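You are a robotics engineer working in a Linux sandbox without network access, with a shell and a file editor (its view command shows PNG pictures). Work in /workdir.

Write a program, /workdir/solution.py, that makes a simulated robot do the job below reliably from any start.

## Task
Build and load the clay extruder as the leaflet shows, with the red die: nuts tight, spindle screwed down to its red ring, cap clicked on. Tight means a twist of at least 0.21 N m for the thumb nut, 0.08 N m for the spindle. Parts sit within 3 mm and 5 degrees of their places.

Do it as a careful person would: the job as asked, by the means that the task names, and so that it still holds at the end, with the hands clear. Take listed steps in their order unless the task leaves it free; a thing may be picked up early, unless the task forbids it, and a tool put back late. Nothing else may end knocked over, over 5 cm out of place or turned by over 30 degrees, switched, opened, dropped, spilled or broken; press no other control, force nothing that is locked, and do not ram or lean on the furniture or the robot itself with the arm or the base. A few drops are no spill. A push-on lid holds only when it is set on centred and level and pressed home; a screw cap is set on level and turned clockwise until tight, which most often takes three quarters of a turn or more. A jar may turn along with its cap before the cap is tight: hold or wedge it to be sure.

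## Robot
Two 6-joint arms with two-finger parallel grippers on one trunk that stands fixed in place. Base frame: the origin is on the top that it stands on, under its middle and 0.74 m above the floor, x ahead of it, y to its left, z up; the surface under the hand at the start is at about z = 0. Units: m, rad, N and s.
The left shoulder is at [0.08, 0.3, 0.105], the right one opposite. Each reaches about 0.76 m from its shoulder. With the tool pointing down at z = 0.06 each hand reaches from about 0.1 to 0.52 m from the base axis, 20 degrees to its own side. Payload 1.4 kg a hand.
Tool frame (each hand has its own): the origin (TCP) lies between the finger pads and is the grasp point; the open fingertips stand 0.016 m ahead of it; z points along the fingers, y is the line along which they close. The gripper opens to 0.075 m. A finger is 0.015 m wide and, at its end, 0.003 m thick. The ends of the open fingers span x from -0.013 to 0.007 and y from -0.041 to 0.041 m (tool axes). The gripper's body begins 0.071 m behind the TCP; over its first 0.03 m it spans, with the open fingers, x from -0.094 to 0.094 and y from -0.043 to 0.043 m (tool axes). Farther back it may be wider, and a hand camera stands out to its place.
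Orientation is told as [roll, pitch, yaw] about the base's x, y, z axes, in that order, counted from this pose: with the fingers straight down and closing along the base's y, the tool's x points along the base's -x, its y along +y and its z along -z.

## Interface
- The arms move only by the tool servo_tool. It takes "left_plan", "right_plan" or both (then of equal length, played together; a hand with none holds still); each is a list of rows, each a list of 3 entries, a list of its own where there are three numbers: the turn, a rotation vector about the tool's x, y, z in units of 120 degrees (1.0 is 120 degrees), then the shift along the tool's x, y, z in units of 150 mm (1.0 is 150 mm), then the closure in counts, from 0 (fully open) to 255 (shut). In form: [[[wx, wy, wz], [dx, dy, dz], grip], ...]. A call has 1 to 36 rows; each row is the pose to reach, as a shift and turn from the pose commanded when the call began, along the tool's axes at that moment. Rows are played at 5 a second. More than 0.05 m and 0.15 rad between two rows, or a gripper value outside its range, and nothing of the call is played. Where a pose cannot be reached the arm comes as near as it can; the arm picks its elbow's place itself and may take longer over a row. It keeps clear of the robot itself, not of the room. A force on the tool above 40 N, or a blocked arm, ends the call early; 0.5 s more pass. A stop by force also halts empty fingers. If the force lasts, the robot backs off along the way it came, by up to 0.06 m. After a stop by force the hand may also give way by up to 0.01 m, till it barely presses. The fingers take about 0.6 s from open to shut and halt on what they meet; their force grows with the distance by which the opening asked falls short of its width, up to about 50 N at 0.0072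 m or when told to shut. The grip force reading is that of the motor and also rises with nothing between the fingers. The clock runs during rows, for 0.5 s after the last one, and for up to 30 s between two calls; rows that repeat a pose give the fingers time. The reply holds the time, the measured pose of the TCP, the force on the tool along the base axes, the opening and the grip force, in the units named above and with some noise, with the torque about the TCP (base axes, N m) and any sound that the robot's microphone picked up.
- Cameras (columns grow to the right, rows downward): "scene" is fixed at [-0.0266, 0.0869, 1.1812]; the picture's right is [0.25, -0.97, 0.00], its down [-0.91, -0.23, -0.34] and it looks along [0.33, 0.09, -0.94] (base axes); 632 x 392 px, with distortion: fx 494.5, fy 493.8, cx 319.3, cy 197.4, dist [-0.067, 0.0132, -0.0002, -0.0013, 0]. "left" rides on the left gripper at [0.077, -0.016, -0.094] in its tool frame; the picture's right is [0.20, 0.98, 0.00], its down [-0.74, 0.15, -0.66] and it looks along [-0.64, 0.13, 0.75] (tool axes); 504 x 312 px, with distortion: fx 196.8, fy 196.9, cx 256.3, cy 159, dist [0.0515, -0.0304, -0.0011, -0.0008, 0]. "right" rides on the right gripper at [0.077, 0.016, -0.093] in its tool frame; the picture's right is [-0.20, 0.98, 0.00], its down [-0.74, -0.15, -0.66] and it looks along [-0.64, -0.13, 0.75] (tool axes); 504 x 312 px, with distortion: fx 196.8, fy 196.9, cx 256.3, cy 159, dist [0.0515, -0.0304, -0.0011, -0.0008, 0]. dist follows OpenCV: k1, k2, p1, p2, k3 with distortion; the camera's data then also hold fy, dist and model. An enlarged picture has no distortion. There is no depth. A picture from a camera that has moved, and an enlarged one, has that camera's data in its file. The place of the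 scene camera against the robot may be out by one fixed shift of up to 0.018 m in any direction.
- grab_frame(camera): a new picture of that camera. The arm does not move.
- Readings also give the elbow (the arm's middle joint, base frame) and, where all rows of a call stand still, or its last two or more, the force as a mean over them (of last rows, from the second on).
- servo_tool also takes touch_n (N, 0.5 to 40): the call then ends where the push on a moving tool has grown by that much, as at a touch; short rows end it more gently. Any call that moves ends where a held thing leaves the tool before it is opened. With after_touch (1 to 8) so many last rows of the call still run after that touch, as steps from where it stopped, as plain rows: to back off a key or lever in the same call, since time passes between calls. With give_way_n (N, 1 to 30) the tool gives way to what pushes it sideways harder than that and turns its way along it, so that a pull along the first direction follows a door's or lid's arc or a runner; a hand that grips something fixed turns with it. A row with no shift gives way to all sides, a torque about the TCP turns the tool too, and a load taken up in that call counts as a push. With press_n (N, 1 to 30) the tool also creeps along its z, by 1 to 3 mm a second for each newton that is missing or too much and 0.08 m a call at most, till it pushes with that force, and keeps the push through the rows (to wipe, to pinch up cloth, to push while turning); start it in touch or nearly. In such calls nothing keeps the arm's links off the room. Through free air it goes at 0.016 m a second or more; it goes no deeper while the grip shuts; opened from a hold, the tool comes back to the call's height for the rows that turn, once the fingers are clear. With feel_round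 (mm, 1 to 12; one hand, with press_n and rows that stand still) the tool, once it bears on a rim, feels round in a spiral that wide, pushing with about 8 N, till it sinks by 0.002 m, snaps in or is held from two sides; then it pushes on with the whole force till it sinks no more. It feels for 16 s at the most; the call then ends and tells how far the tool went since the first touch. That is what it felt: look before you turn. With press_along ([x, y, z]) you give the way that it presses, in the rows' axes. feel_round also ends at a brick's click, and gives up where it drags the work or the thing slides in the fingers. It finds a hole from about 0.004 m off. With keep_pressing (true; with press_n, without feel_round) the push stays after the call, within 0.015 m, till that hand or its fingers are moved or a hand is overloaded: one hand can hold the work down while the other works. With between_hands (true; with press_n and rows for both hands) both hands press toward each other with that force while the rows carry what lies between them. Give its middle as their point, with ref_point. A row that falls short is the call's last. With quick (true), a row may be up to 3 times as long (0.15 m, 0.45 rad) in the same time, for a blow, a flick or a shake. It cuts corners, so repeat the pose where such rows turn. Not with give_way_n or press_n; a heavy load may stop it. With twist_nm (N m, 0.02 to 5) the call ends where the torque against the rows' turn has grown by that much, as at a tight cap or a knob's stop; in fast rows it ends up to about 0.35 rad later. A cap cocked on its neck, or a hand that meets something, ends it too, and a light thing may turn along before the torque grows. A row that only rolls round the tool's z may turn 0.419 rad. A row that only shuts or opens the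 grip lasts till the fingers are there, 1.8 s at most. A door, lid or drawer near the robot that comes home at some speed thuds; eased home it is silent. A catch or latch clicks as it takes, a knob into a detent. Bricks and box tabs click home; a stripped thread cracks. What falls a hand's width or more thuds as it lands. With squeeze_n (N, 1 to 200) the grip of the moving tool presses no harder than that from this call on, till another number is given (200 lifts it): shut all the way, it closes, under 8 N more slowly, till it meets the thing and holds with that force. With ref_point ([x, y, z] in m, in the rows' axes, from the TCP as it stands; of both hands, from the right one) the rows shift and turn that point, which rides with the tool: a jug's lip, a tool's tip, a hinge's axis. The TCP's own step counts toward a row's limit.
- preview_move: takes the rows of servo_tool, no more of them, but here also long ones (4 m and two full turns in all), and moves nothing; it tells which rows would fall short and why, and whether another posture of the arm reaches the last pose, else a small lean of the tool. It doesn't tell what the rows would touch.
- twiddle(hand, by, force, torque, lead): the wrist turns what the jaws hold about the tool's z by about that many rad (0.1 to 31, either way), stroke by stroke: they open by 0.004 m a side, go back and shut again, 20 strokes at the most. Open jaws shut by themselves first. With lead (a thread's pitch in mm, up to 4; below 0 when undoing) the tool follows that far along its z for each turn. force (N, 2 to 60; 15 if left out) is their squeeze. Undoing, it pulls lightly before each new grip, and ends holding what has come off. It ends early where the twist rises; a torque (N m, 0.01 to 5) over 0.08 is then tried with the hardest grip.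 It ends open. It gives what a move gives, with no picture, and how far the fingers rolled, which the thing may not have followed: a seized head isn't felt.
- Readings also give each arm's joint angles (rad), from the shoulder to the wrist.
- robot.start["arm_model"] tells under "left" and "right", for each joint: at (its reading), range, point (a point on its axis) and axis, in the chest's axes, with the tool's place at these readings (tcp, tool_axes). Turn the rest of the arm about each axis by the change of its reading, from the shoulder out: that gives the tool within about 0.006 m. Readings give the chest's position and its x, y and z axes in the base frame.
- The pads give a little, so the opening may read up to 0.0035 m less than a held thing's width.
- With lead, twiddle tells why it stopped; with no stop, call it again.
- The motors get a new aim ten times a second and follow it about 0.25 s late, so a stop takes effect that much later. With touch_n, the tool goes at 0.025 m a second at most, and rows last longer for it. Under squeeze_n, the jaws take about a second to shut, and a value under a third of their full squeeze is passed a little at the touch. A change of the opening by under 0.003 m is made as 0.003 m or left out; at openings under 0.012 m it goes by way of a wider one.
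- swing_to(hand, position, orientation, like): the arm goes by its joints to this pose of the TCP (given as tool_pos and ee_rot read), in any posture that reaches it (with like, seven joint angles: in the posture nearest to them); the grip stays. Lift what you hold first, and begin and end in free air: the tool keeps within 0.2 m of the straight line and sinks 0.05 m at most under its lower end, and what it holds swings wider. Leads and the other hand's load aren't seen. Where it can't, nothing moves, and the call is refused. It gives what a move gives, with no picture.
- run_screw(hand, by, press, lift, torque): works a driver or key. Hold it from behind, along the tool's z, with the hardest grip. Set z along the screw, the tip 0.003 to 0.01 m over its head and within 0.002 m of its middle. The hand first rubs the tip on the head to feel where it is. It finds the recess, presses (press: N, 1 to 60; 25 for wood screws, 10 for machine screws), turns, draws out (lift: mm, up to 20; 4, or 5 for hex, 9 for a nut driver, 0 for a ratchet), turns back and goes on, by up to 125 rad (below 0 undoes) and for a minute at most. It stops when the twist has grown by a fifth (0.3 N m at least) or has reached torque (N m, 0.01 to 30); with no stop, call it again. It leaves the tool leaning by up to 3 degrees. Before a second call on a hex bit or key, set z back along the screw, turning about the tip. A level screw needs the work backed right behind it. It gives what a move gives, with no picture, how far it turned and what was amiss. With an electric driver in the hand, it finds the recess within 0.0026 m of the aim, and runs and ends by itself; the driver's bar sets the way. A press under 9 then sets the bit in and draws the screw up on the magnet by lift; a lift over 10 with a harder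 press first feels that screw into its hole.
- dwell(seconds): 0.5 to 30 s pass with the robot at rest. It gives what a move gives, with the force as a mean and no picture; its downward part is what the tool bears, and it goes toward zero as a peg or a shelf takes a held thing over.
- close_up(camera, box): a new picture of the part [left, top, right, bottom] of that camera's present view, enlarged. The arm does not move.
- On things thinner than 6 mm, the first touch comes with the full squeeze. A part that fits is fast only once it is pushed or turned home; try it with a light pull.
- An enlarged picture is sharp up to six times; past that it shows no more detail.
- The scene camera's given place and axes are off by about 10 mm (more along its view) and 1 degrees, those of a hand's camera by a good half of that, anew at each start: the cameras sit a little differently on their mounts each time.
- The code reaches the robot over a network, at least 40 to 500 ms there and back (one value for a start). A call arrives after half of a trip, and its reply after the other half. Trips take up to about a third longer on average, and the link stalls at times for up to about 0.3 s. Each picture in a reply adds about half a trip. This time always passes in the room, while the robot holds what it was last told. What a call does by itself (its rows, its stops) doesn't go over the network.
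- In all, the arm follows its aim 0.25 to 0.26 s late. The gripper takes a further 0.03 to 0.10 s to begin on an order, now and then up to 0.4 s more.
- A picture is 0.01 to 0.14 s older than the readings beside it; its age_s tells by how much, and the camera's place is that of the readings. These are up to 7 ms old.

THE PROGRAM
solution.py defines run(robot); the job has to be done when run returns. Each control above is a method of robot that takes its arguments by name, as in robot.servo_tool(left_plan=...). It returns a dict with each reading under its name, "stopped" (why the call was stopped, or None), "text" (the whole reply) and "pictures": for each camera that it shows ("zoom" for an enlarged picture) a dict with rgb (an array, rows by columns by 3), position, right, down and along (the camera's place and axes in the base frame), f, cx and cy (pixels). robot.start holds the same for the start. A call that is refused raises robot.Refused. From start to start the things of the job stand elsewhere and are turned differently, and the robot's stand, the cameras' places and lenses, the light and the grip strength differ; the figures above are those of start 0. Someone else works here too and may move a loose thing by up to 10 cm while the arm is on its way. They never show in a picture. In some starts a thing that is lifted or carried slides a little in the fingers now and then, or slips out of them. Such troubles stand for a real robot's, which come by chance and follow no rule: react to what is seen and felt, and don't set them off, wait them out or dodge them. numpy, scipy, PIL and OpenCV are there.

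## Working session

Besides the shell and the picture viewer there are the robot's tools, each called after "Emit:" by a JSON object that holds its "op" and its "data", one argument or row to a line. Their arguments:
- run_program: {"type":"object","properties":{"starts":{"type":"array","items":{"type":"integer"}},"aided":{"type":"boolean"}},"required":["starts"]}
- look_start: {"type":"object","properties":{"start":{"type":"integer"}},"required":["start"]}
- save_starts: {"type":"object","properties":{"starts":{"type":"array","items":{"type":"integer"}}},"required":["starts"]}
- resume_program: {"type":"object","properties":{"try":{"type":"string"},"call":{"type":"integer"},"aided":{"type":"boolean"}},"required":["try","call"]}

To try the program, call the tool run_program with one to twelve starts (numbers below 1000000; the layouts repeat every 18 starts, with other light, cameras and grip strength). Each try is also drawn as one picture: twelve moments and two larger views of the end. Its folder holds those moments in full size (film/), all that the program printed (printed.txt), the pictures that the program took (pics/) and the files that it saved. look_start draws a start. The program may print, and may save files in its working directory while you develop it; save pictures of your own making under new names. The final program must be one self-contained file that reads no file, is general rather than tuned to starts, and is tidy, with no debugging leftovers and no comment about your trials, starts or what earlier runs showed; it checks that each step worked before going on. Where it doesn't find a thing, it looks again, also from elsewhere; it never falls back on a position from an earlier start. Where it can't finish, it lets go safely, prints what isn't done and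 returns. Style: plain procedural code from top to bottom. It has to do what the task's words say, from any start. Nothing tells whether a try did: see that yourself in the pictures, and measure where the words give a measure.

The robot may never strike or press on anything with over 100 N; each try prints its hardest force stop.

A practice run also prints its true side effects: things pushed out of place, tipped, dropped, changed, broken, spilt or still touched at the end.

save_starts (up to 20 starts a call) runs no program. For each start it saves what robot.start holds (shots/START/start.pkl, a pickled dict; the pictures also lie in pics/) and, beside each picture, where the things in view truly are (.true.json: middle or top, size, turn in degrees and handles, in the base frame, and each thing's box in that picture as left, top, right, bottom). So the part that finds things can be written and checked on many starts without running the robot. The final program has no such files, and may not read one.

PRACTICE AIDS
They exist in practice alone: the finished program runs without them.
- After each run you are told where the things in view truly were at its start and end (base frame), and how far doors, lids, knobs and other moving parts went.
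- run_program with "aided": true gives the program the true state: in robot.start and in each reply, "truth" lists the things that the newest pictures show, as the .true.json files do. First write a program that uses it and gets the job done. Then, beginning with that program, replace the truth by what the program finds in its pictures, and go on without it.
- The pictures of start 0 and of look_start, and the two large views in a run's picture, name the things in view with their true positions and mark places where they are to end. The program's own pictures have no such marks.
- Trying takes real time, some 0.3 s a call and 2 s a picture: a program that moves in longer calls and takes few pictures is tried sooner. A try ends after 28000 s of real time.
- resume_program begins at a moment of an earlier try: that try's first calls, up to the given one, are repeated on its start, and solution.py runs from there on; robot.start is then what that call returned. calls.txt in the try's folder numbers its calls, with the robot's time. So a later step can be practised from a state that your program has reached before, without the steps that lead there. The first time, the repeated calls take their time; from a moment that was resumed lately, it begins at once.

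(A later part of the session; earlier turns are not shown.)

```bash
cd /workdir && cat src/7_* src/8_* src/9_*
```

```text
# ---------------------------------------------------------------- keeping clear of things

MAST = [rod('black', 48, 0, 40), rod('black', 28, 0, 900)]
FOOT = [rod('black', 48, -105, 45), slab('black', 38, 102, -105, -85)]
HAND_BALLS = np.array([(x, y, -91, 20) for x in (-74, -54, -34, -14) for y in (-23, 0, 23)]
                      + [(-44, 0, -125, 35), (-44, 0, -150, 35), (20, 0, -112, 11), (42, 0, -112, 11), (62, 0, -108, 11)]) / 1000


def finger_balls(gap):
    balls = []
    for z in (14.5, 8, 0, -11, -24, -37, -50, -62):
        low, high, thick = [np.interp(-z, *np.array(FINGER).T[[0, i]] * [[-1], [1]]) for i in (1, 2, 3)]
        for x in np.linspace(low + thick / 2, high - thick / 2, 4):
            balls += [(x, side * (500 * gap + thick / 2), z, thick / 2) for side in (-1, 1)]
    return np.array(balls) / 1000


def filling(solids, pose):
    """Balls (x, y, z, radius) that roughly fill a body."""
    balls = []
    for part in solids:
        radius = np.clip(part['half'].min(), .005, .012)
        axes = [np.linspace(-1, 1, int(2 * half / radius / 1.5) + 1) * max(half - radius, 0) for half in part['half']]
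        centres = np.stack(np.meshgrid(*axes), -1).reshape(-1, 3)
        if part['radius']:
            centres[:, :2] /= np.maximum(norm(centres[:, :2], axis=1) / max(part['radius'] - radius, 1e-4), 1)[:, None]
        if part['half'][2] > .001:
            balls += [(*centre, radius) for centre in apply(pose, centres + part['middle'])]
    return np.array(balls)


def tool_balls(arm, gap, held=None):
    """The hand, with the thing that it holds, as balls in the tool's frame."""
    balls = [finger_balls(gap), HAND_BALLS, [(.083, -.017 * np.sign(arm['foot'][1, 3]), -.102, .02)]]
    return np.vstack(balls + ([filling(SHAPES[held['kind']], held['pose'])] if held else []))


def distance_to(solids, pose, points):
    """Distance of points from a body, negative inside."""
    local, nearest = apply(inverse(pose), points), np.inf
    for part in solids:
        if part['half'][2] > .001:
            x, y, z = np.moveaxis(abs(local - part['middle']) - part['half'] + np.array([1, 1, 0]) * part['radius'], -1, 0)
            flat = np.hypot(np.maximum(x, 0), np.maximum(y, 0)) + np.minimum(np.maximum(x, y), 0) - part['radius']
            nearest = np.minimum(nearest, np.hypot(np.maximum(flat, 0), np.maximum(z, 0)) + np.minimum(np.maximum(flat, z), 0))
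    return nearest


def clearance(arm, joints, balls, obstacles, floor=0.):
    """For rows of joint angles, the room between the arm and the obstacles, the table at that floor, and the robot itself."""
    joints = np.atleast_2d(joints)
    reached = leeway(arm, joints) > .02
    room = np.full(len(joints), -1.)
    if not reached.any():
        return room
    upper, fore, wrist, tool = [base_of(arm) @ link for link in links(joints[reached])]

    def placed(link, local):
        return np.array(local)[:, :3] @ link[:, :3, :3].transpose(0, 2, 1) + link[:, None, :3, 3]

    hand = np.concatenate([placed(tool, balls), placed(wrist, [(0, 0, 0), (0, 0, -WRIST), (.05, 0, -WRIST)])], 1)
    points = np.concatenate([hand, placed(fore, [(x, 0, .06) for x in (.04, .09, .14, .19)])], 1)
    radii = np.r_[balls[:, 3], [.045] * 3, [.035] * 4]
    nearest = points[..., 2] - floor
    for solids, pose in obstacles:
        near = norm(points - pose[:3, 3], axis=-1) < norm(corners(solids), axis=1).max() + .12
        nearest[near] = np.minimum(nearest[near], distance_to(solids, pose, points[near]))
    itself = np.minimum(distance_to(MAST, np.eye(4), points), distance_to(FOOT, arm['foot'], points))
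    folded = norm(hand[:, :, None] - placed(upper, [(0, 0, z) for z in (.06, .12, .18)])[:, None], axis=-1).min(-1) - .038
    itself = np.min([(itself - radii).min(1), (folded - radii[:-4]).min(1), norm(fore[:, :2, 3], axis=1) - .12], 0)
    room[reached] = np.minimum((nearest - radii).min(1), 2.5 * itself)  # the robot's own place is known better
    return room


def route(arm, goal, balls, obstacles, margin):
    """Joint waypoints to the goal that keep the margin, except near ends that lie closer. None if there is no way."""
    nodes = np.array([np.clip(joints_now(arm), LOW + arm['errors']['offset'] + .025, HIGH + arm['errors']['offset'] - .025), goal])
    ends = clearance(arm, nodes, balls, obstacles) - .003
    tips = tool_at(arm, nodes)[:, :3, 3]

    def passable(a, b):
        rows = np.array(divide(a, b, .012, .06))
        away = norm(tool_at(arm, rows)[:, None, :3, 3] - tips, axis=-1)
        return (clearance(arm, rows, balls, obstacles) > np.minimum(margin, (ends + .2 * away).min(1))).all()

    lengths = np.zeros((2, 2))
    for spread in (0, .25, .4, .6):
        fresh = nodes[0] + arm['dice'].choice([0, .25, .5, .75, 1], (300, 1)) * (goal - nodes[0]) + arm['dice'].normal(0, spread, (300, 6))
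        nodes = np.vstack([nodes, fresh[clearance(arm, fresh, balls, obstacles) > margin + .005][:50]]) if spread else nodes
        old, lengths = lengths, norm((nodes[:, None] - nodes) * [2, 2, 2, 1, 1, .5], axis=-1) + .2
        lengths[:len(old), :len(old)][np.isinf(old)] = np.inf
        free = set()
        for _ in range(60):
            before = dijkstra(lengths, indices=1, return_predecessors=True)[1]
            path = [0]
            while path[-1] > -1 and path[-1] != 1:
                path.append(before[path[-1]])
            if path[-1] != 1:
                break
            for a, b in zip(path, path[1:]):
                if (a, b) not in free and not passable(nodes[a], nodes[b]):
                    lengths[a, b] = lengths[b, a] = np.inf
                    break
                free.add((a, b))
            else:
                return list(nodes[path[1:]])
    return None


def travel(arm, goal, margin=.03):
    """Moves through free air to these joint angles."""
    balls = tool_balls(arm, reading(arm, 'finger_gap'), arm['held'])
    for share in (1, .5):
        path = route(arm, goal, balls, bodies(arm['things']), margin * share)
        if path:
            aims = [motors(arm)] + list(motors_for(arm, np.array(path)))
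            stopped = follow(arm, [row for a, b in zip(aims, aims[1:]) for row in divide(a, b)])
            if stopped:
                raise Setback(f'the arm was stopped on its way ({stopped})')
            return
    raise Setback('there is no clear way for the arm')


def rise(arm, height):
    """Lifts the hand straight up, leaning it no more than the wrist needs."""
    tool, yaw, path = tool_now(arm), motors(arm)[0], []
    leans = spin(2, yaw) @ spin(1, -np.arange(0, 1.2, .02)) @ spin(2, -yaw) @ frame(turn=rotvec(tool))
    for z in np.linspace(tool[2, 3], max(height, tool[2, 3]), 7)[1:]:
        options = joints_for(arm, shift(*tool[:2, 3], z) @ leans)
        path += list(options[leeway(arm, options) > .06][:1])
    if path:
        follow(arm, motors_for(arm, np.array(path)))


def parked(arm, swing=1.9):
    return np.array([swing * np.sign(arm['foot'][1, 3]), -.45, 1.45, 1.3, 0, 0])
# ---------------------------------------------------------------- calibrating the arm on the stand

TYPICAL, SPREAD = [np.concatenate([entry[i] for entry in ERRORS.values()]).astype(float) for i in (0, 1)]
STAND_MIDDLE = np.array([0, 0, .06])
STAND_MARKS = np.array([(x, y, z, 1) for y in (-POST, POST) for x, z in ((-.05, 0), (.05, 0), (0, .05), (0, .17))])


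def with_errors(arm, vector):
    cuts = np.cumsum([len(value) for value, _ in ERRORS.values()])[:-1]
    return dict(arm, errors=dict(zip(ERRORS, np.split(vector, cuts))))


def stand_seen(arm, first, angles, ways):
    """Where the hand camera has the stand, first taken to be at that pose, for rows of motor angles."""
    x, y, yaw = arm['errors']['stand']
    return inverse(tool_at(arm, true_joints(arm, angles, ways)) @ mount_of(arm)) @ first @ shift(x, y) @ spin(2, yaw)


def differences(poses, others):
    return np.concatenate([(poses - others)[..., :3, :] @ np.append(STAND_MIDDLE, 1), rotvec(poses @ inverse(others))], -1)


def next_viewpoint(arm, first, estimate, doubt, margin):
    """Of many clear poses that show the stand, the joint angles that tell most about the errors."""
    dice, count = arm['dice'], 4000
    towards = np.arctan2(*(stand_of(arm)[:2, 3] - arm['foot'][:2, 3])[::-1])
    cameras = (shift(*apply(stand_of(arm), [0, 0, .08])) @ spin(2, towards + dice.uniform(-1.4, 1.4, count))
               @ spin(1, np.pi / 2 + dice.uniform(.2, 1.2, count)) @ spin(2, -np.pi / 2 + dice.uniform(-1, 1, count)))
    cameras[:, :3, 3] -= cameras[:, :3, 2] * dice.uniform(.2, .38, (count, 1))
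    cameras = cameras @ spin(0, dice.uniform(-.5, -.2, count)) @ spin(1, dice.uniform(-.4, .4, count))
    marks = inverse(cameras) @ stand_of(arm) @ STAND_MARKS.T
    above_fingers = (abs(marks[:, :2] / marks[:, 2:3] + [[0], [.42]]) < [[1.1], [.33]]).all(1)
    cameras = cameras[above_fingers.mean(1) > .6]
    options = joints_for(arm, cameras @ inverse(mount_of(arm)))
    options = options[leeway(arm, options) > .12][:250]
    options = options[clearance(arm, options, tool_balls(arm, .075), bodies(arm['things'])) > margin]
    if not len(options):
        raise Setback('there is no clear view of the stand')
    angles = motors_for(arm, options)
    seen = np.array([stand_seen(with_errors(arm, estimate + change), first, angles, 0) for change in np.eye(len(estimate) + 1, len(estimate), -1) * 1e-5])
    slopes = differences(seen[1:], seen[0]).transpose(1, 2, 0) / 1e-5 / np.array([.001] * 3 + [.003] * 3)[:, None]
    gain = np.linalg.slogdet(np.eye(6) + slopes @ doubt @ slopes.transpose(0, 2, 1))[1]
    best = np.argmax(gain - .5 * norm(options - joints_now(arm), axis=1))
    return options[best], np.sqrt(np.diag(slopes[best] @ doubt @ slopes[best].T)[:3].max()) / 1000


def sight_stand(arm, doubt):
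    """The stand as the hand camera shows it now, or None."""
    guess, shape = stand_of(arm), SHAPES['stand']
    view = look(arm, arm['hand'], apply(guess, corners(shape)), doubt + .01)
    if view is None:
        return None
    others, pivot = in_view(arm, arm['hand'], arm['stand']), apply(guess, STAND_MIDDLE)
    along = (pivot - view['pose'][:3, 3]) / norm(pivot - view['pose'][:3, 3])
    fits = []
    for depth in np.array([0, -.4, .4, -.8, .8]) * doubt:
        found = fit(view, shape, shift(*along * depth) @ guess, [doubt] * 3 + [2 * doubt] * 3, others[-1:], doubt)
        found = fit(view, shape, found['pose'], [.02] * 3 + [.06] * 3, others[-1:], .003)
        fits.append(fit(view, shape, found['pose'], [.02] * 3 + [.06] * 3, others, pivot=apply(found['pose'], STAND_MIDDLE)))
        if fits[-1]['score'] > .75:
            break
    best = max(fits, key=lambda found: found['score'])
    if best['score'] < .62 or best['count'] < 80:
        return None
    whiten = np.linalg.cholesky(inverse(inverse(best['weight']) + np.diag(np.square([.0004] * 3 + [.0015] * 3)))).T
    return dict(angles=motors(arm), way=arm['way'], camera=view['pose'], pose=best['pose'], whiten=whiten)


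def stand_of(arm):
    return arm['stand']['pose']


def calibrate(arm, wanted=14):
    """Estimates the arm's errors and the stand's pose from views of the stand; the scene's things move along with it."""
    first, estimate, doubt, sights = stand_of(arm), TYPICAL, np.diag(SPREAD ** 2), []

    def misfit(vector):
        batch = {key: np.array([sight[key] for sight in sights]) for key in sights[0]}
        expected = batch['camera'] @ stand_seen(with_errors(arm, vector), first, batch['angles'], batch['way'])
        miss = (batch['whiten'] @ differences(expected, batch['pose'])[..., None])[..., 0]
        return np.r_[(miss / (1 + (miss ** 2).sum(1, keepdims=True) / 20) ** .25).ravel(), (vector - TYPICAL) / SPREAD]

    for _ in range(2 * wanted):
        margin = .07 if len(sights) < 2 else .04
        joints, unsure = next_viewpoint(arm, first, estimate, doubt, margin)
        travel(arm, joints, margin)
        call(arm, 'dwell', seconds=.5)
        sight = sight_stand(arm, min(2 * unsure + .005, .07))
        if sight:
            sights.append(sight)
            solved = least_squares(misfit, estimate, x_scale=SPREAD, max_nfev=30)
            estimate, doubt = solved.x, inverse(solved.jac.T @ solved.jac)
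            arm['errors'] = with_errors(arm, estimate)['errors']
            x, y, yaw = arm['errors']['stand']
            correction = first @ shift(x, y) @ spin(2, yaw) @ inverse(stand_of(arm))
            arm['scene'], arm['bare'] = correction @ arm['scene'], apply(correction, arm['bare'])
            for thing in arm['things']:
                thing['pose'] = correction @ thing['pose']
        if len(sights) == wanted:
            return
    if len(sights) < wanted / 2:
        raise Setback('the hand camera does not show the stand well')
# ---------------------------------------------------------------- choosing how to hold a part

# width between the fingers, height of the contact and of the fingertips (mm); squeeze (N); leans that suit the seat (degrees)
GRIPS = dict(die=(45, 12.8, 10.4, 45, range(-8, 33, 4)), barrel=(57, 80, 75, 45, range(4, 33, 4)),
             slug=(42, 24, 18, 4, range(0, 37, 4)), piston=(22, 27, 21, 30, range(0, 37, 4)),
             crosshead=(32, 7, 1.5, 45, range(-28, 29, 4)), nut=(30, 10, 3, 40, range(20, 37, 4)),
             spindle=(28, 65, 54, 45, [*range(-64, -43, 4), *range(44, 61, 4)]),
             handle=(28, 9, 2.5, 40, range(24, 41, 4)), cap=(22, 10, 4, 40, range(24, 41, 4)))
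ALL_ROUND, BOTH_WAYS = np.radians(np.arange(-180, 180, 15)), np.array([0, np.pi])
# The directions in which the fingers may close on a part, on the table and at its seat, where they are not free.
TABLE_YAWS = dict(die=BOTH_WAYS, crosshead=BOTH_WAYS, handle=BOTH_WAYS, spindle=BOTH_WAYS)
SEAT_YAWS = dict(die=BOTH_WAYS, barrel=BOTH_WAYS, crosshead=BOTH_WAYS)
# How far above its seat a part is still free, and how far above it the straight way down begins.
FREE = dict(die=(.007, .11), barrel=(.009, .03), slug=(.019, .034), piston=(.022, .034), crosshead=(.009, .012),
            nut=(.004, .014), spindle=(.005, .015), handle=(.032, .04), cap=(.014, .022))
ROOM = .012


def grip_pose(kind, yaw, lean):
    """The tool's pose on a part, in the part's frame, for one yaw or an array of them."""
    _, contact, tip = np.array(GRIPS[kind][:3]) / 1000
    ahead = .006 if kind in LYING else .016 - (contact - tip - .006 * abs(np.sin(lean))) / np.cos(lean)
    return shift(z=contact) @ spin(2, yaw) @ spin(1, -lean) @ DOWNWARD @ shift(z=-ahead)


def open_gap(kind):
    return min(GRIPS[kind][0] / 1000 + .016, .075)


def hover_back(kind):
    """How far back along its axis the tool stands to look at a part before it takes it."""
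    return .026 + (corners(SHAPES[kind])[:, 2].max() - GRIPS[kind][2] / 1000 if kind not in LYING else .026)


def ease(arm, paths, gap, obstacles):
    """For paths of tool poses, how much room they leave in the worst place, up to ROOM; joint limits count too."""
    joints = joints_for(arm, paths)
    score = np.minimum(leeway(arm, joints).min(1) * .1 - .003, ROOM)
    reached = score > 0
    if reached.any():
        room = clearance(arm, joints[reached].reshape(-1, 6), tool_balls(arm, gap), obstacles, floor=-.008)
        score[reached] = np.minimum(score[reached], room.reshape(reached.sum(), -1).min(1))
    return score


def pick_ease(arm, kind, tools, obstacles):
    """The ease of taking a part with the tool at each of these poses."""
    paths = np.stack([tools @ shift(z=-hover_back(kind)), tools @ shift(z=-hover_back(kind) / 2), tools, shift(z=.02) @ tools], 1)
    return ease(arm, paths, open_gap(kind), obstacles) - .001 * abs(np.nan_to_num(joints_for(arm, tools)[:, 4:])).sum(1)


def best_pick(arm, thing, lean):
    """The easiest yaw at which to take a thing with this lean, after its ease."""
    yaws = TABLE_YAWS.get(thing['kind'], ALL_ROUND)
    score = pick_ease(arm, thing['kind'], thing['pose'] @ grip_pose(thing['kind'], yaws, lean), bodies(arm['things'], thing))
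    return score.max(), yaws[score.argmax()]


def best_seat(arm, thing, seat, lean):
    """The easiest yaw at which to bring a thing to its seat with this lean, after its ease."""
    kind, obstacles = thing['kind'], bodies(arm['things'], thing)
    yaws = SEAT_YAWS.get(kind, ALL_ROUND)
    tools = seat @ grip_pose(kind, yaws, lean)
    paths = np.stack([shift(z=FREE[kind][1]) @ tools, shift(z=.008) @ tools], 1)
    score = ease(arm, paths, GRIPS[kind][0] / 1000 - .006, obstacles) - .002 * abs(np.nan_to_num(joints_for(arm, tools)[:, 4:])).sum(1)
    return score.max(), yaws[score.argmax()]


def choose_grip(arm, thing, seat):
    """The lean and yaw for taking a thing, and the yaw at its seat, that suit both places best. None if none does."""
    choices = []
    for lean in np.radians(GRIPS[thing['kind']][4]):
        (taking, yaw), (giving, seat_yaw) = best_pick(arm, thing, lean), best_seat(arm, thing, seat, lean)
        if taking > .002 and giving > 0:
            choices.append((min(taking, giving) + .3 * max(taking, giving) - .004 * abs(lean), lean, yaw, seat_yaw))
    return max(choices)[1:] if choices else None


def free_spots(arm, kind, but=None):
    """Poses on bare table, clear of the other things, at which a part may be laid down."""
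    reach = norm(arm['bare'][:, :2] - arm['foot'][:2, 3], axis=1)
    spots, lying = arm['bare'][(reach > .15) & (reach < .46)], LYING.get(kind, np.eye(4))
    room = np.min([distance_to(solids, pose, spots + [0, 0, .003]) for solids, pose in bodies(arm['things'], but)], 0)
    room -= norm(apply(lying, corners(SHAPES[kind]))[:, :2], axis=1).max()
    spots = spots[room > min(.03, np.sort(room)[-10:].min() - 1e-6)]
    return np.array([shift(*spot) @ spin(2, yaw) @ lying for spot in arm['dice'].permutation(spots)[:40] for yaw in ALL_ROUND[::2]])


def choose_detour(arm, thing, seat):
    """The lean and yaw for taking a thing, and a pose to lay it down at from which it can go to its seat."""
    kind, obstacles = thing['kind'], bodies(arm['things'], thing)
    leans = np.radians(np.arange(-36, 37, 6))
    leans = np.r_[np.radians(82) + leans, -np.radians(82) - leans] if kind in LYING else leans
    picks = sorted(((*best_pick(arm, thing, lean), lean) for lean in leans), reverse=True)
    seats = sorted(((best_seat(arm, thing, seat, lean)[0], lean) for lean in np.radians(GRIPS[kind][4])), reverse=True)
    spots = free_spots(arm, kind, thing)
    retaking = np.max([np.minimum(giving + .004, pick_ease(arm, kind, spots @ grip_pose(kind, yaw, lean), obstacles))
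                       for giving, lean in seats[:6:2] for yaw in BOTH_WAYS], 0)
    choices = []
    for taking, yaw, lean in picks[:4]:
        score = np.minimum(retaking, pick_ease(arm, kind, spots @ grip_pose(kind, yaw, lean), obstacles))
        choices.append((min(taking, score.max()) + .3 * max(taking, score.max()), taking, lean, yaw, score.argmax()))
    score, taking, lean, yaw, spot = max(choices)
    if taking < -.001:
        raise Setback(f'the {kind} lies where the fingers cannot take it')
    return lean, yaw, spots[spot]
```

```bash
cd /workdir && cat src/A_* src/B_* dev/harness.py dev/log.py dev/t1.py tools/build.py
```

```text
# ---------------------------------------------------------------- taking a part from the table

def loose(arm, kind=None):
    return [thing for thing in arm['things'] if not thing.get('seated') and thing['kind'] not in ('stand', 'leaflet')
            and kind in (None, thing['kind'])]


def forget(arm, thing):
    arm['things'] = [other for other in arm['things'] if other is not thing]


def middle_of(thing):
    return apply(thing['pose'], (corners(SHAPES[thing['kind']]).min(0) + corners(SHAPES[thing['kind']]).max(0)) / 2)


def overlook(arm, point):
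    """Points the hand camera at a place on the table from well above everything, and checks what lies round it."""
    tools = np.array([shift(*point[:2], .03) @ spin(2, yaw) @ spin(1, -lean) @ DOWNWARD @ shift(z=-back) for yaw in ALL_ROUND
                      for lean in np.radians(np.arange(-24, 55, 6)) for back in (.12, .16, .2)])
    joints = joints_for(arm, tools)
    room = clearance(arm, joints, tool_balls(arm, .075), bodies(arm['things']), floor=.07)
    cost = np.nan_to_num(abs(joints[:, 4:]).sum(1)) + 5 * norm(tools[:, :3, 3] - point, axis=1)
    best = np.argmax(np.minimum(room, .035) + np.minimum(leeway(arm, joints), .1) * .2 - .005 * cost)
    if room[best] < .01:
        return
    travel(arm, joints[best])
    set_gap(arm, .075)
    for thing in loose(arm):
        if norm(middle_of(thing) - point) < .16:
            check(arm, thing, .012)
    scan(arm, arm['hand'])


def check(arm, thing, doubt):
    """Measures a loose thing anew, and forgets it if it is plainly not there. Returns whether it was seen."""
    pose, quality = measure(arm, arm['hand'], thing['kind'], thing['pose'], doubt, thing)
    if quality > .27:
        thing['pose'] = on_table(arm, arm['hand'], thing['kind'], pose)
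    elif quality <= .27:
        forget(arm, thing)
    return quality > .27


def search(arm, kind):
    """A loose part of this kind: from the list, else by the scene camera, else by the hand camera."""
    if not loose(arm, kind):
        scan(arm, arm['hand'])
    for swing in (1.9, 0):
        if not loose(arm, kind):
            travel(arm, parked(arm, swing))
            scan(arm, 'scene')
    for reach, angles in ((.4, (0, .6, -.6, 1.2, -1.2)), (.2, (-1, 0, 1)), (.58, (.9, .45, 0, -.45, -.9))):
        for angle in angles:
            if not loose(arm, kind):
                overlook(arm, arm['foot'][:3, 3] * [1, 1, 0] + reach * np.array([np.cos(angle), np.sin(angle), 0]))
    if not loose(arm, kind):
        raise Setback(f'the {kind} is not to be found')
    return loose(arm, kind)[0]


def is_holding(arm, kind):
    return -.006 < reading(arm, 'finger_gap') - GRIPS[kind][0] / 1000 < .003


def measure_held(arm):
    """Measures how the part sits between the fingers."""
    held, tool = arm['held'], tool_now(arm)
    if not is_holding(arm, held['kind']):
        raise Setback(f'the {held["kind"]} is no longer between the fingers')
    shape, guess = SHAPES[held['kind']], tool @ held['pose']
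    view = look(arm, arm['hand'], apply(guess, corners(shape)), .008)
    axes = np.kron(np.eye(2), tool[:3, :3])
    spread = axes @ np.diag(np.square([.003, .001, .003, .015, .08, .015])) @ axes.T
    others, pivot = in_view(arm, arm['hand']), apply(guess, [0, 0, GRIPS[held['kind']][1] / 1000])
    found = fit(view, shape, guess, spread, others, search=.006, pivot=pivot)
    found = fit(view, shape, found['pose'], spread, others, pivot=pivot)
    if found['score'] > .45:
        held['pose'] = inverse(tool) @ found['pose']
    return found


def grasp(arm, thing, lean, yaw):
    """Goes over a thing, looks again and takes it. Returns False if it is not where it was."""
    kind, grip = thing['kind'], grip_pose(thing['kind'], yaw, lean)
    expected = thing['pose']
    travel(arm, joints_for(arm, expected @ grip @ shift(z=-hover_back(kind))))
    set_gap(arm, open_gap(kind))
    if not check(arm, thing, .008) or norm((thing['pose'] - expected)[:3, 3]) > .008:
        return False
    if kind not in TABLE_YAWS:
        thing['pose'] = shift(*thing['pose'][:3, 3]) @ spin(2, heading(expected))
    elif abs(wrapped(heading(thing['pose']) - heading(expected))) > .2:
        return False
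    goal = thing['pose'] @ grip
    glide(arm, goal @ shift(z=-hover_back(kind) + .02))
    settle(arm, goal @ shift(z=-hover_back(kind) + .02), .002)
    glide(arm, goal)
    settle(arm, goal, .001)
    set_gap(arm, 0, squeeze_n=GRIPS[kind][3])
    if not is_holding(arm, kind):
        let_go(arm, open_gap(kind), hover_back(kind))
        return False
    forget(arm, thing)
    arm['held'] = dict(kind=kind, pose=inverse(tool_now(arm)) @ goal @ inverse(grip_pose(kind, 0, lean)))
    glide(arm, shift(z=.025) @ tool_now(arm))
    measure_held(arm)
    return True


def let_go(arm, gap, back):
    """Opens the fingers and draws them back along the tool's axis."""
    arm['held'] = None
    set_gap(arm, gap)
    glide(arm, tool_now(arm) @ shift(z=-back))


def lay_down(arm, goal):
    """Lays the held part on the table, with the tool at this pose."""
    kind = arm['held']['kind']
    goal = shift(z=-apply(goal @ arm['held']['pose'], corners(SHAPES[kind]))[:, 2].min()) @ goal
    travel(arm, joints_for(arm, shift(z=.025) @ goal))
    glide(arm, shift(z=.004) @ goal)
    glide(arm, shift(z=-.001) @ goal)
    pose = tool_now(arm) @ arm['held']['pose']
    if kind in LYING:
        pose = shift(*apply(pose, [0, 0, .0505])[:2]) @ spin(2, np.arctan2(pose[1, 2], pose[0, 2])) @ LYING[kind]
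    let_go(arm, open_gap(kind), hover_back(kind))
    arm['things'].insert(0, dict(kind=kind, pose=pose))
    check(arm, arm['things'][0], .008)


def take(arm, kind, seat):
    """Takes a part of this kind so that it can go to the seat. Returns the yaw that it is to have there."""
    for _ in range(8):
        overlook(arm, middle_of(search(arm, kind)))
        if not loose(arm, kind):
            continue
        thing = loose(arm, kind)[0]
        choice = choose_grip(arm, thing, seat)
        if choice:
            if grasp(arm, thing, *choice[:2]):
                return choice[2]
        else:
            lean, yaw, spot = choose_detour(arm, thing, seat)
            if grasp(arm, thing, lean, yaw):
                lay_down(arm, spot @ grip_pose(kind, yaw, lean))
    raise Setback(f'the {kind} could not be taken')


# ---------------------------------------------------------------- setting a part in its place

NUDGES = [(0, 0)] + [(r * np.cos(a), r * np.sin(a)) for r, count in ((.0012, 5), (.0024, 8))
                     for a in np.arange(count) * 2 * np.pi * (count // 2 + (count + 1) % 2) / count]


def seen_shift(arm, guide, point):
    """By how much the hand camera sees a seated thing away from its listed place, at this point."""
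    shape = SHAPES[guide['kind']]
    view = look(arm, arm['hand'], [point], .085 if guide['kind'] in ('stand', 'crosshead') else .045)
    others = in_view(arm, arm['hand'], guide)
    if arm['held']:
        others.append((SHAPES[arm['held']['kind']], tool_now(arm) @ arm['held']['pose']))
    found = fit(view, shape, guide['pose'], [.002, .002, .001, .003, .003, .005], others, search=.004, pivot=point)
    return (found['change'][:3] if found['score'] > .5 else np.zeros(3)), found


def bring(arm, seat, guide):
    """Carries the held part over its seat and measures both. Returns the tool's pose for the part to be seated."""
    kind = arm['held']['kind']
    travel(arm, joints_for(arm, shift(z=FREE[kind][1]) @ seat @ inverse(arm['held']['pose'])))
    measure_held(arm)
    glide(arm, shift(z=FREE[kind][0] + .004) @ seat @ inverse(arm['held']['pose']))
    measure_held(arm)
    return shift(*seen_shift(arm, guide, seat[:3, 3])[0]) @ seat @ inverse(arm['held']['pose'])


def lower(arm, goal, free):
    """Lowers the held part from where it is free to the goal; where it catches, it is lifted and tried beside."""
    for x, y in NUDGES:
        above = shift(x, y, free) @ goal
        glide(arm, above)
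        settle(arm, above)
        for height in np.linspace(free, -.002, int(free / .009) + 2)[1:]:
            glide(arm, shift(x, y, height) @ goal, .004)
            if tool_now(arm)[2, 3] > goal[2, 3] + max(height + .0035, .002):
                glide(arm, shift(x, y, height - .002) @ goal)
                if tool_now(arm)[2, 3] > goal[2, 3] + max(height + .0035, .002):
                    break
        else:
            return
    raise Setback(f'the {arm["held"]["kind"]} does not go in')
# ---------------------------------------------------------------- the job

def get_ready(robot):
    """Swings both arms out of the scene camera's way, finds the things and returns the arm nearest to the stand."""
    arms = [new_arm(robot, hand) for hand in ('left', 'right')]
    survey = dict(arms[0])
    for arm in arms:
        rise(arm, .3)
    for swing in (1.9, 1.2, 0):
        for arm in arms:
            follow(arm, divide(motors(arm), parked(arm, swing)))
        scan(survey, 'scene')
        if not set(missing(survey)) - {'bag', 'block', 'green die', 'yellow die'}:
            break
    stands = [thing for thing in survey['things'] if thing['kind'] == 'stand']
    if not stands:
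        raise Setback('the stand is not to be seen')
    arms.sort(key=lambda arm: norm(arm['foot'][:2, 3] - stands[0]['pose'][:2, 3]))
    follow(arms[1], divide(motors(arms[1]), parked(arms[1])))
    arms[0].update(things=survey['things'], bare=survey['bare'], stand=stands[0])
    return arms[0]
import pickle,time,os,traceback
np.set_printoptions(precision=1,suppress=True,linewidth=200)
def save(arm,name):
    call(arm,'dwell',seconds=.5)
    pickle.dump({k:v for k,v in arm.items() if k!='robot'},open(f'state_{name}.pkl','wb'));print('== saved',name,'t',arm['reply']['time'])
def load(robot,path):
    arm=pickle.load(open('/workdir/runs/'+path,'rb'));arm.update(robot=robot,reply=robot.start);return arm
def mm(T): return (T[:3,3]*1e3).round(1)
def off(T,G): return np.r_[(T-G)[:3,3]*1e3,np.degrees(rotvec(T@inverse(G)))].round(1)
def _wrap(name,after):
    old=globals()[name]
    def new(*a,**k):
        t=a[0]['reply']['time'];r=old(*a,**k);after(r,t,*a,**k);return r
    globals()[name]=new
def _truth(arm,kind,cam=None):
    names=dict(die='strap die',barrel='extruder barrel',slug='clay slug',handle='wing handle',nut='thumb nut',cap='lock cap')
    return [(t['centre'],t['yaw'],t['tilt']) for t in LAST.get('truth',[]) if t['name']==names.get(kind,kind)]
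LAST={};FITS=[]
_look=look
def look(arm,camera,*a,**k):
    r=arm['robot'];old=r.close_up
    class P:
        def close_up(s,**k):
            z=old(**k);LAST.clear();LAST.update(z);return z
    v=_look(dict(arm,robot=P()),camera,*a,**k);LAST['view']=v;return v
def _pic(f,tag):
    v=LAST['view'];im=np.ascontiguousarray(v['smooth'].astype(np.uint8))
    if 'points' in f:
        for p,g in zip(pixels(v,apply(f['pose'],f['points'])),f['good']): cv2.circle(im,tuple(int(round(x)) for x in p),1,(0,255,0) if g else (255,0,255),-1)
    cv2.imwrite('fit_%03d_%s.png'%(len(FITS),tag),im[:,:,::-1]);FITS.append(1)
def _mh(f,t,arm):
    h=arm['held'];P=h['pose'];c=apply(P,[0,0,GRIPS[h['kind']][1]/1000])*1e3
    print('  held %.0f'%t,h['kind'],'gap %.1f'%(reading(arm,'finger_gap')*1e3),'fit %.2f/%d'%(f['score'],f['count']),c,'lean %.1f side %.1f'%(np.degrees(np.arctan2(-P[0,2],-P[2,2])),np.degrees(P[1,2])),_truth(arm,h['kind'])[:1] or '');_pic(f,h['kind'])
_wrap('measure_held',_mh)
def _ss(r,t,arm,guide,point): print('  guide',guide['kind'],r[0]*1e3,'%.2f/%d'%(r[1]['score'],r[1]['count']));_pic(r[1],'guide')
_wrap('seen_shift',_ss)
_wrap('grasp',lambda r,t,arm,th,lean,yaw:print('  grasp %.0f'%t,th['kind'],r,'lean %.0f'%np.degrees(lean),mm(th['pose']),'gap %.1f'%(reading(arm,'finger_gap')*1e3)))
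_wrap('lay_down',lambda r,t,arm,g:print('  laid',mm(g)))
_wrap('check',lambda r,t,arm,th,d:r or print('  not seen',th['kind'],'kept' if any(x is th for x in arm['things']) else 'FORGOTTEN'))
_lower=lower
def lower(arm,goal,free):
    global glide
    old=glide;out=[]
    def glide(a,g,*p,**k):
        out.append('%s'%off(tool_now(a),goal)[:3]);r=old(a,g,*p,**k);out.append('>%.0f'%((g-goal)[2,3]*1e3)+(' '+r if r else ''));return r
    try: return _lower(arm,goal,free)
    finally: glide=old;print('  lower',' '.join(out[2:40]),off(tool_now(arm),goal),reading(arm,'wrist_force'))
def run(robot):
    arm=get_ready(robot);print('missing',missing(arm),len(arm['bare']));calibrate(arm);save(arm,'cal')
    S=stand_of(arm);guide=arm['stand']
    for k,z,zf,gap,back in(('die',.05,.05,.0456,.012),('barrel',.06,.06,.061,.025),('slug',.129,.066,.05,.03),('slug',.129,.096,.05,.03),('piston',.126,.126,.03,.035)):
        seat=S@shift(z=z);seat=seat@spin(2,take(arm,k,seat));save(arm,'took_%s%d'%(k,zf*1e3))
        goal=bring(arm,seat,guide);lower(arm,goal,FREE[k][0])
        arm['held']=None;set_gap(arm,gap);glide(arm,shift(z=back)@tool_now(arm))
        if k=='die': set_gap(arm,.03);glide(arm,shift(z=.1)@tool_now(arm))
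        th=dict(kind=k,pose=S@shift(z=zf),seated=True);arm['things'].append(th)
        if k=='barrel': guide=th
        look(arm,arm['hand'],[S[:3,3]+[0,0,zf]],.06);print('put',k,_truth(arm,k));save(arm,'put_%s%d'%(k,zf*1e3))
"""python3 tools/build.py [devfile ...] -> solution.py (and lib.py without the dev part)"""
import sys,glob
parts=[open(f).read().strip('\n') for f in sorted(glob.glob('/workdir/src/[0-9A-Z]_*.py'))]
text='\n\n\n'.join(parts)+'\n'
open('/workdir/lib.py','w').write(text)
if sys.argv[1:]!=['lib']: open('/workdir/solution.py','w').write(text+''.join('\n\n'+open(f).read() for f in sys.argv[1:]))
```

Emit:
{"op": "run_program", "data": {
  "starts": [7],
  "aided": true
}}

```text
start 7: the program crashed; ended at 178 s after 112 calls; force stops 0; side effects: none; picture: runs/021_start7/film.png
truly, at the start (base frame, m): strap die middle [0.232, 0.298, 0.008], turned -24.0 degrees; extruder barrel middle [0.149, 0.429, 0.043], turned 46.0 degrees; clay slug middle [0.473, 0.282, 0.015], turned -59.0 degrees; clay slug middle [0.362, 0.603, 0.015], turned -4.0 degrees; piston middle [0.463, 0.561, 0.018], turned 74.0 degrees; crosshead middle [0.158, 0.078, 0.007], turned -6.0 degrees; wing handle middle [0.207, 0.179, 0.009], turned -36.0 degrees; thumb nut middle [0.464, 0.361, 0.008], turned 102.0 degrees; thumb nut middle [0.311, 0.169, 0.008], turned 78.0 degrees; spindle middle [0.524, 0.174, 0.013], turned 5.0 degrees; lock cap middle [0.274, 0.073, 0.009], turned 115.0 degrees; long ware board middle [0.48, -0.2, 0.006], turned -88.0 degrees; star die middle [0.255, 0.43, 0.008], turned -70.0 degrees; spindle block middle [0.425, 0.1, 0.017], turned -90.0 degrees; leaflet middle [0.636, 0.525, 0.133], turned -89.0 degrees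; coil die middle [0.265, 0.61, 0.008], turned -70.0 degrees
truly, at the end (base frame, m): strap die middle [0.232, 0.298, 0.008], turned -24.0 degrees; extruder barrel middle [0.12, 0.407, 0.043], turned 24.0 degrees; clay slug middle [0.473, 0.282, 0.015], turned -59.0 degrees; clay slug middle [0.362, 0.603, 0.015], turned -4.0 degrees; piston middle [0.463, 0.561, 0.018], turned 74.0 degrees; crosshead middle [0.158, 0.078, 0.007], turned -6.0 degrees; wing handle middle [0.207, 0.179, 0.009], turned -36.0 degrees; thumb nut middle [0.464, 0.361, 0.008], turned 102.0 degrees; thumb nut middle [0.311, 0.169, 0.008], turned 78.0 degrees; spindle middle [0.524, 0.174, 0.013], turned 5.0 degrees; star die middle [0.255, 0.43, 0.008], turned -70.0 degrees; coil die middle [0.265, 0.61, 0.008], turned -70.0 degrees; spindle block middle [0.425, 0.1, 0.017], turned -90.0 degrees; leaflet middle [0.636, 0.525, 0.133], turned -89.0 degrees
missing {'block': 1, 'bag': 1, 'barrel': 1, 'slug': 1} 3116
Traceback (most recent call last):
  File "solution.py", line 1332, in run
    arm=get_ready(robot);print('missing',missing(arm),len(arm['bare']));calibrate(arm);save(arm,'cal')
                                                                        ~~~~~~~~~^^^^^
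  File "solution.py", line 937, in calibrate
    travel(arm, joints, margin)
    ~~~~~~^^^^^^^^^^^^^^^^^^^^^
  File "solution.py", line 834, in travel
    raise Setback('there is no clear way for the arm')
<run_path>.Setback: there is no clear way for the arm
```

View /workdir/runs/021_start7/film.png

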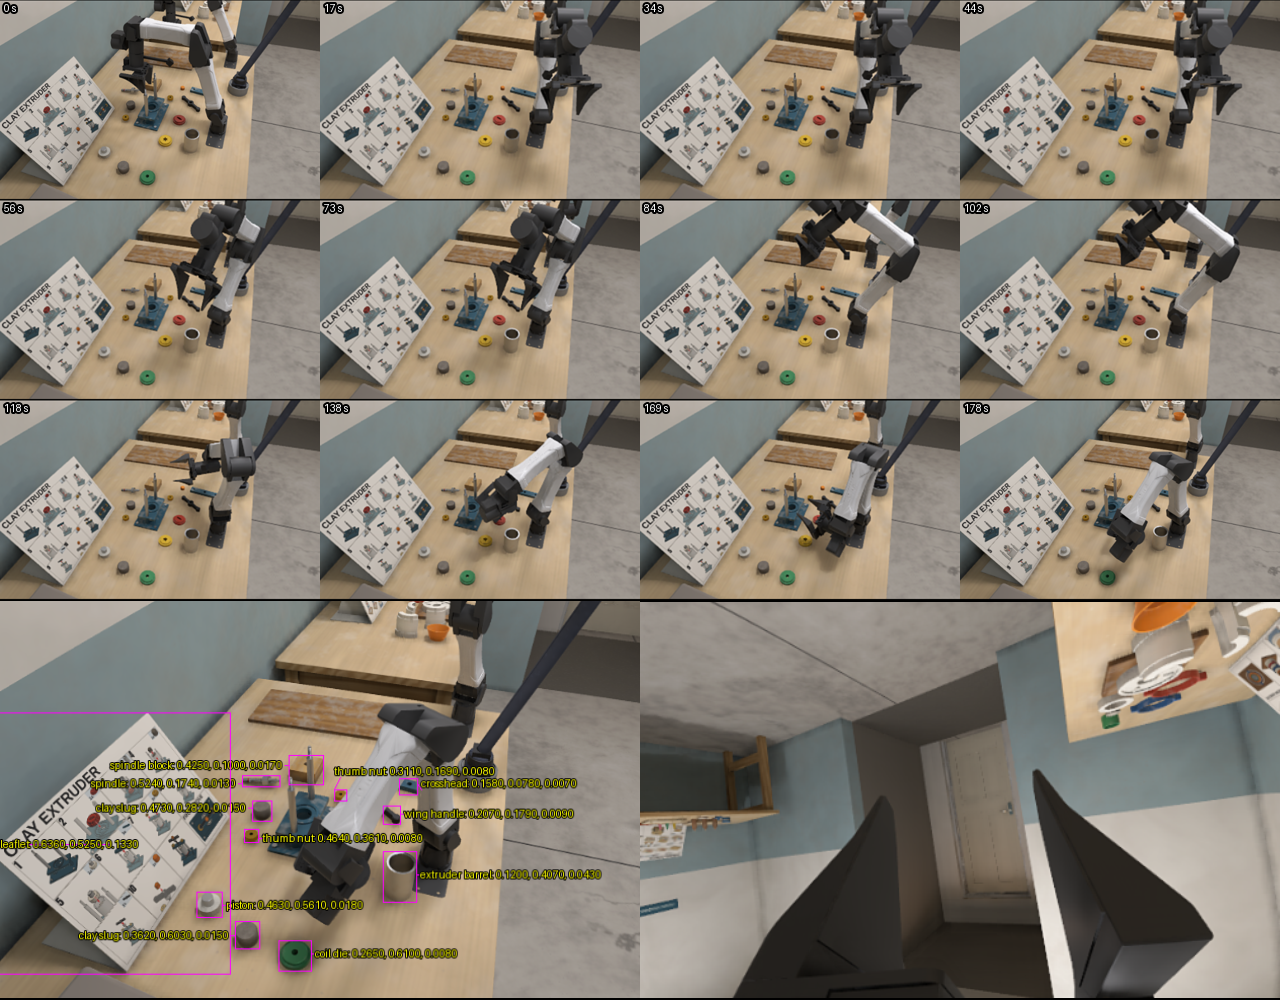

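```bash
cd /workdir && ls runs/021_start7 runs/021_start7/pics | head -80; cut -c1-150 runs/021_start7/calls.txt | head -40
```

```text
runs/021_start7:
calls.txt
film
film.png
pics
printed.txt
solution.py

runs/021_start7/pics:
000_left.json
000_left.png
000_right.json
000_right.png
000_scene.json
000_scene.png
009_zoom.json
009_zoom.png
010_zoom.json
010_zoom.png
011_zoom.json
011_zoom.png
012_zoom.json
012_zoom.png
013_zoom.json
013_zoom.png
014_zoom.json
014_zoom.png
016_zoom.json
016_zoom.png
017_zoom.json
017_zoom.png
018_zoom.json
018_zoom.png
019_zoom.json
019_zoom.png
020_zoom.json
020_zoom.png
021_zoom.json
021_zoom.png
023_zoom.json
023_zoom.png
024_zoom.json
024_zoom.png
025_zoom.json
025_zoom.png
026_zoom.json
026_zoom.png
027_zoom.json
027_zoom.png
029_zoom.json
029_zoom.png
030_zoom.json
030_zoom.png
031_zoom.json
031_zoom.png
032_zoom.json
032_zoom.png
033_zoom.json
033_zoom.png
034_zoom.json
034_zoom.png
036_zoom.json
036_zoom.png
037_zoom.json
037_zoom.png
038_zoom.json
038_zoom.png
039_zoom.json
039_zoom.png
040_zoom.json
040_zoom.png
041_zoom.json
041_zoom.png
043_zoom.json
043_zoom.png
044_zoom.json
044_zoom.png
045_zoom.json
045_zoom.png
046_zoom.json
1 1.0 s swing_to
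2 2.2 s swing_to
3 4.8 s servo_tool
4 7.9 s servo_tool
5 12.5 s servo_tool
6 17.3 s servo_tool
7 17.7 s close_up
8 19.1 s close_up
9 20.2 s close_up
10 21.1 s close_up
11 22.0 s close_up
12 22.9 s close_up
13 23.8 s close_up
14 24.5 s close_up
15 25.8 s close_up
16 26.6 s close_up
17 27.5 s close_up
18 28.3 s close_up
19 29.7 s close_up
20 30.6 s close_up
21 31.4 s close_up
22 32.3 s close_up
23 33.7 s close_up
24 34.5 s close_up
25 35.3 s close_up
26 36.1 s close_up
27 37.4 s close_up
28 38.1 s close_up
29 39.0 s close_up
30 39.8 s close_up
31 40.8 s close_up
32 41.7 s close_up
33 42.5 s close_up
34 43.4 s close_up
35 44.5 s close_up
36 45.5 s close_up
37 46.2 s close_up
38 47.0 s close_up
39 47.8 s close_up
40 48.6 s close_up
```

```bash
cd /workdir && cat tools/mont.py tools/dv.py tools/fake.py; ls runs/021_start7/pics/*zoom.png | wc -l; cat runs/021_start7/pics/009_zoom.json; python3 tools/mont.py 8 0.3 $(ls runs/021_start7/pics/*zoom.png | head -40)
```

```text
import sys
from PIL import Image, ImageDraw
def mont(files,out='/tmp/m.png',cols=3,scale=1.0):
    ims=[Image.open(p).convert('RGB') for p in files]
    w=int(max(i.width for i in ims)*scale);h=int(max(i.height for i in ims)*scale)
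    rows=(len(ims)+cols-1)//cols
    W=Image.new('RGB',(w*min(cols,len(ims)),h*rows))
    for k,(i,p) in enumerate(zip(ims,files)):
        i=i.resize((int(i.width*scale),int(i.height*scale)),Image.LANCZOS)
        ImageDraw.Draw(i).text((3,3),p.split('/')[-1][:-4],fill=(255,255,0))
        W.paste(i,(w*(k%cols),h*(k//cols)))
    W.save(out)
if __name__=='__main__':
    mont(sys.argv[3:],cols=int(sys.argv[1]),scale=float(sys.argv[2]))
import sys,json,glob,pickle,time;sys.path.insert(0,'/workdir')
from lib import *
np.set_printoptions(precision=2,suppress=True,linewidth=190)
def draw(view,fits,scale=2,text=''):
    im=cv2.resize(view['smooth'].astype(np.uint8),None,fx=scale,fy=scale,interpolation=cv2.INTER_CUBIC)
    for f in fits:
        if 'points' not in f: continue
        for p,g in zip(pixels(view,apply(f['pose'],f['points'])),f['good']):
            cv2.circle(im,tuple(int(round((x+.5)*scale-.5)) for x in p),1,(0,255,0) if g else (255,0,255),-1)
    cv2.putText(im,text+' '+' '.join('%.2f/%d'%(f['score'],f['count']) for f in fits),(4,16),cv2.FONT_HERSHEY_SIMPLEX,.5,(255,255,0),1)
    return im
def sheet(ims,cols=3,out='/tmp/m.png'):
    h=max(i.shape[0] for i in ims);w=max(i.shape[1] for i in ims)
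    W=np.zeros((h*((len(ims)+cols-1)//cols),w*min(cols,len(ims)),3),np.uint8)
    for k,i in enumerate(ims): W[h*(k//cols):,w*(k%cols):][:i.shape[0],:i.shape[1]]=i
    cv2.imwrite(out,W[:,:,::-1])
def loadpic(f):
    p=json.load(open(f[:-4]+'.json'));p['rgb']=cv2.imread(f)[:,:,::-1];return p
NAME={'strap die':'die','extruder barrel':'barrel','clay slug':'slug','piston':'piston','crosshead':'crosshead','wing handle':'handle','thumb nut':'nut','spindle':'spindle','lock cap':'cap','coil die':'green die','star die':'yellow die','spindle block':'block','bagged clay':'bag'}
def truth(s):
    T={}
    for f in glob.glob(f'/workdir/shots/{s%18}/pics/*.true.json'):
        for t in json.load(open(f))['things']: T[(t['name'],tuple(t['centre']))]=t
    T=list(T.values());y=[t for t in T if t['name']=='spindle block'][0]['centre'][1]+.2
    out=[('stand',shift(.36,y))]
    for t in T:
        k=NAME.get(t['name'],t['name']);a=np.radians(t['yaw'])+(np.pi/2 if k in('spindle','die') else 0)
        out.append((k,shift(*t['centre'][:2])@spin(2,a)@LYING.get(k,np.eye(4))))
    return out
from dv import *
class Fake:
    def __init__(s,n):
        s.start=pickle.load(open(f'/workdir/shots/{n}/start.pkl','rb'))
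    def swing_to(s,**k): return s.start
def fake(n):
    T=truth(n);arm=new_arm(Fake(n),'left' if T[0][1][1,3]>0 else 'right')
    arm['things']=[dict(kind=k,pose=p if k!='leaflet' else p@spin(2,np.pi/2)@shift(-.092)@spin(1,np.radians(35))) for k,p in T if k in SHAPES];arm['stand']=arm['things'][0]
    return arm
81
{"position": [0.0941, 1.0101, 0.7697], "right": [-0.949, -0.3154, 0.0], "down": [-0.2061, 0.6202, -0.7569], "along": [0.2387, -0.7182, -0.6536], "f": 443.4, "cx": 318.3, "cy": 196.0, "age_s": 0.093}
```

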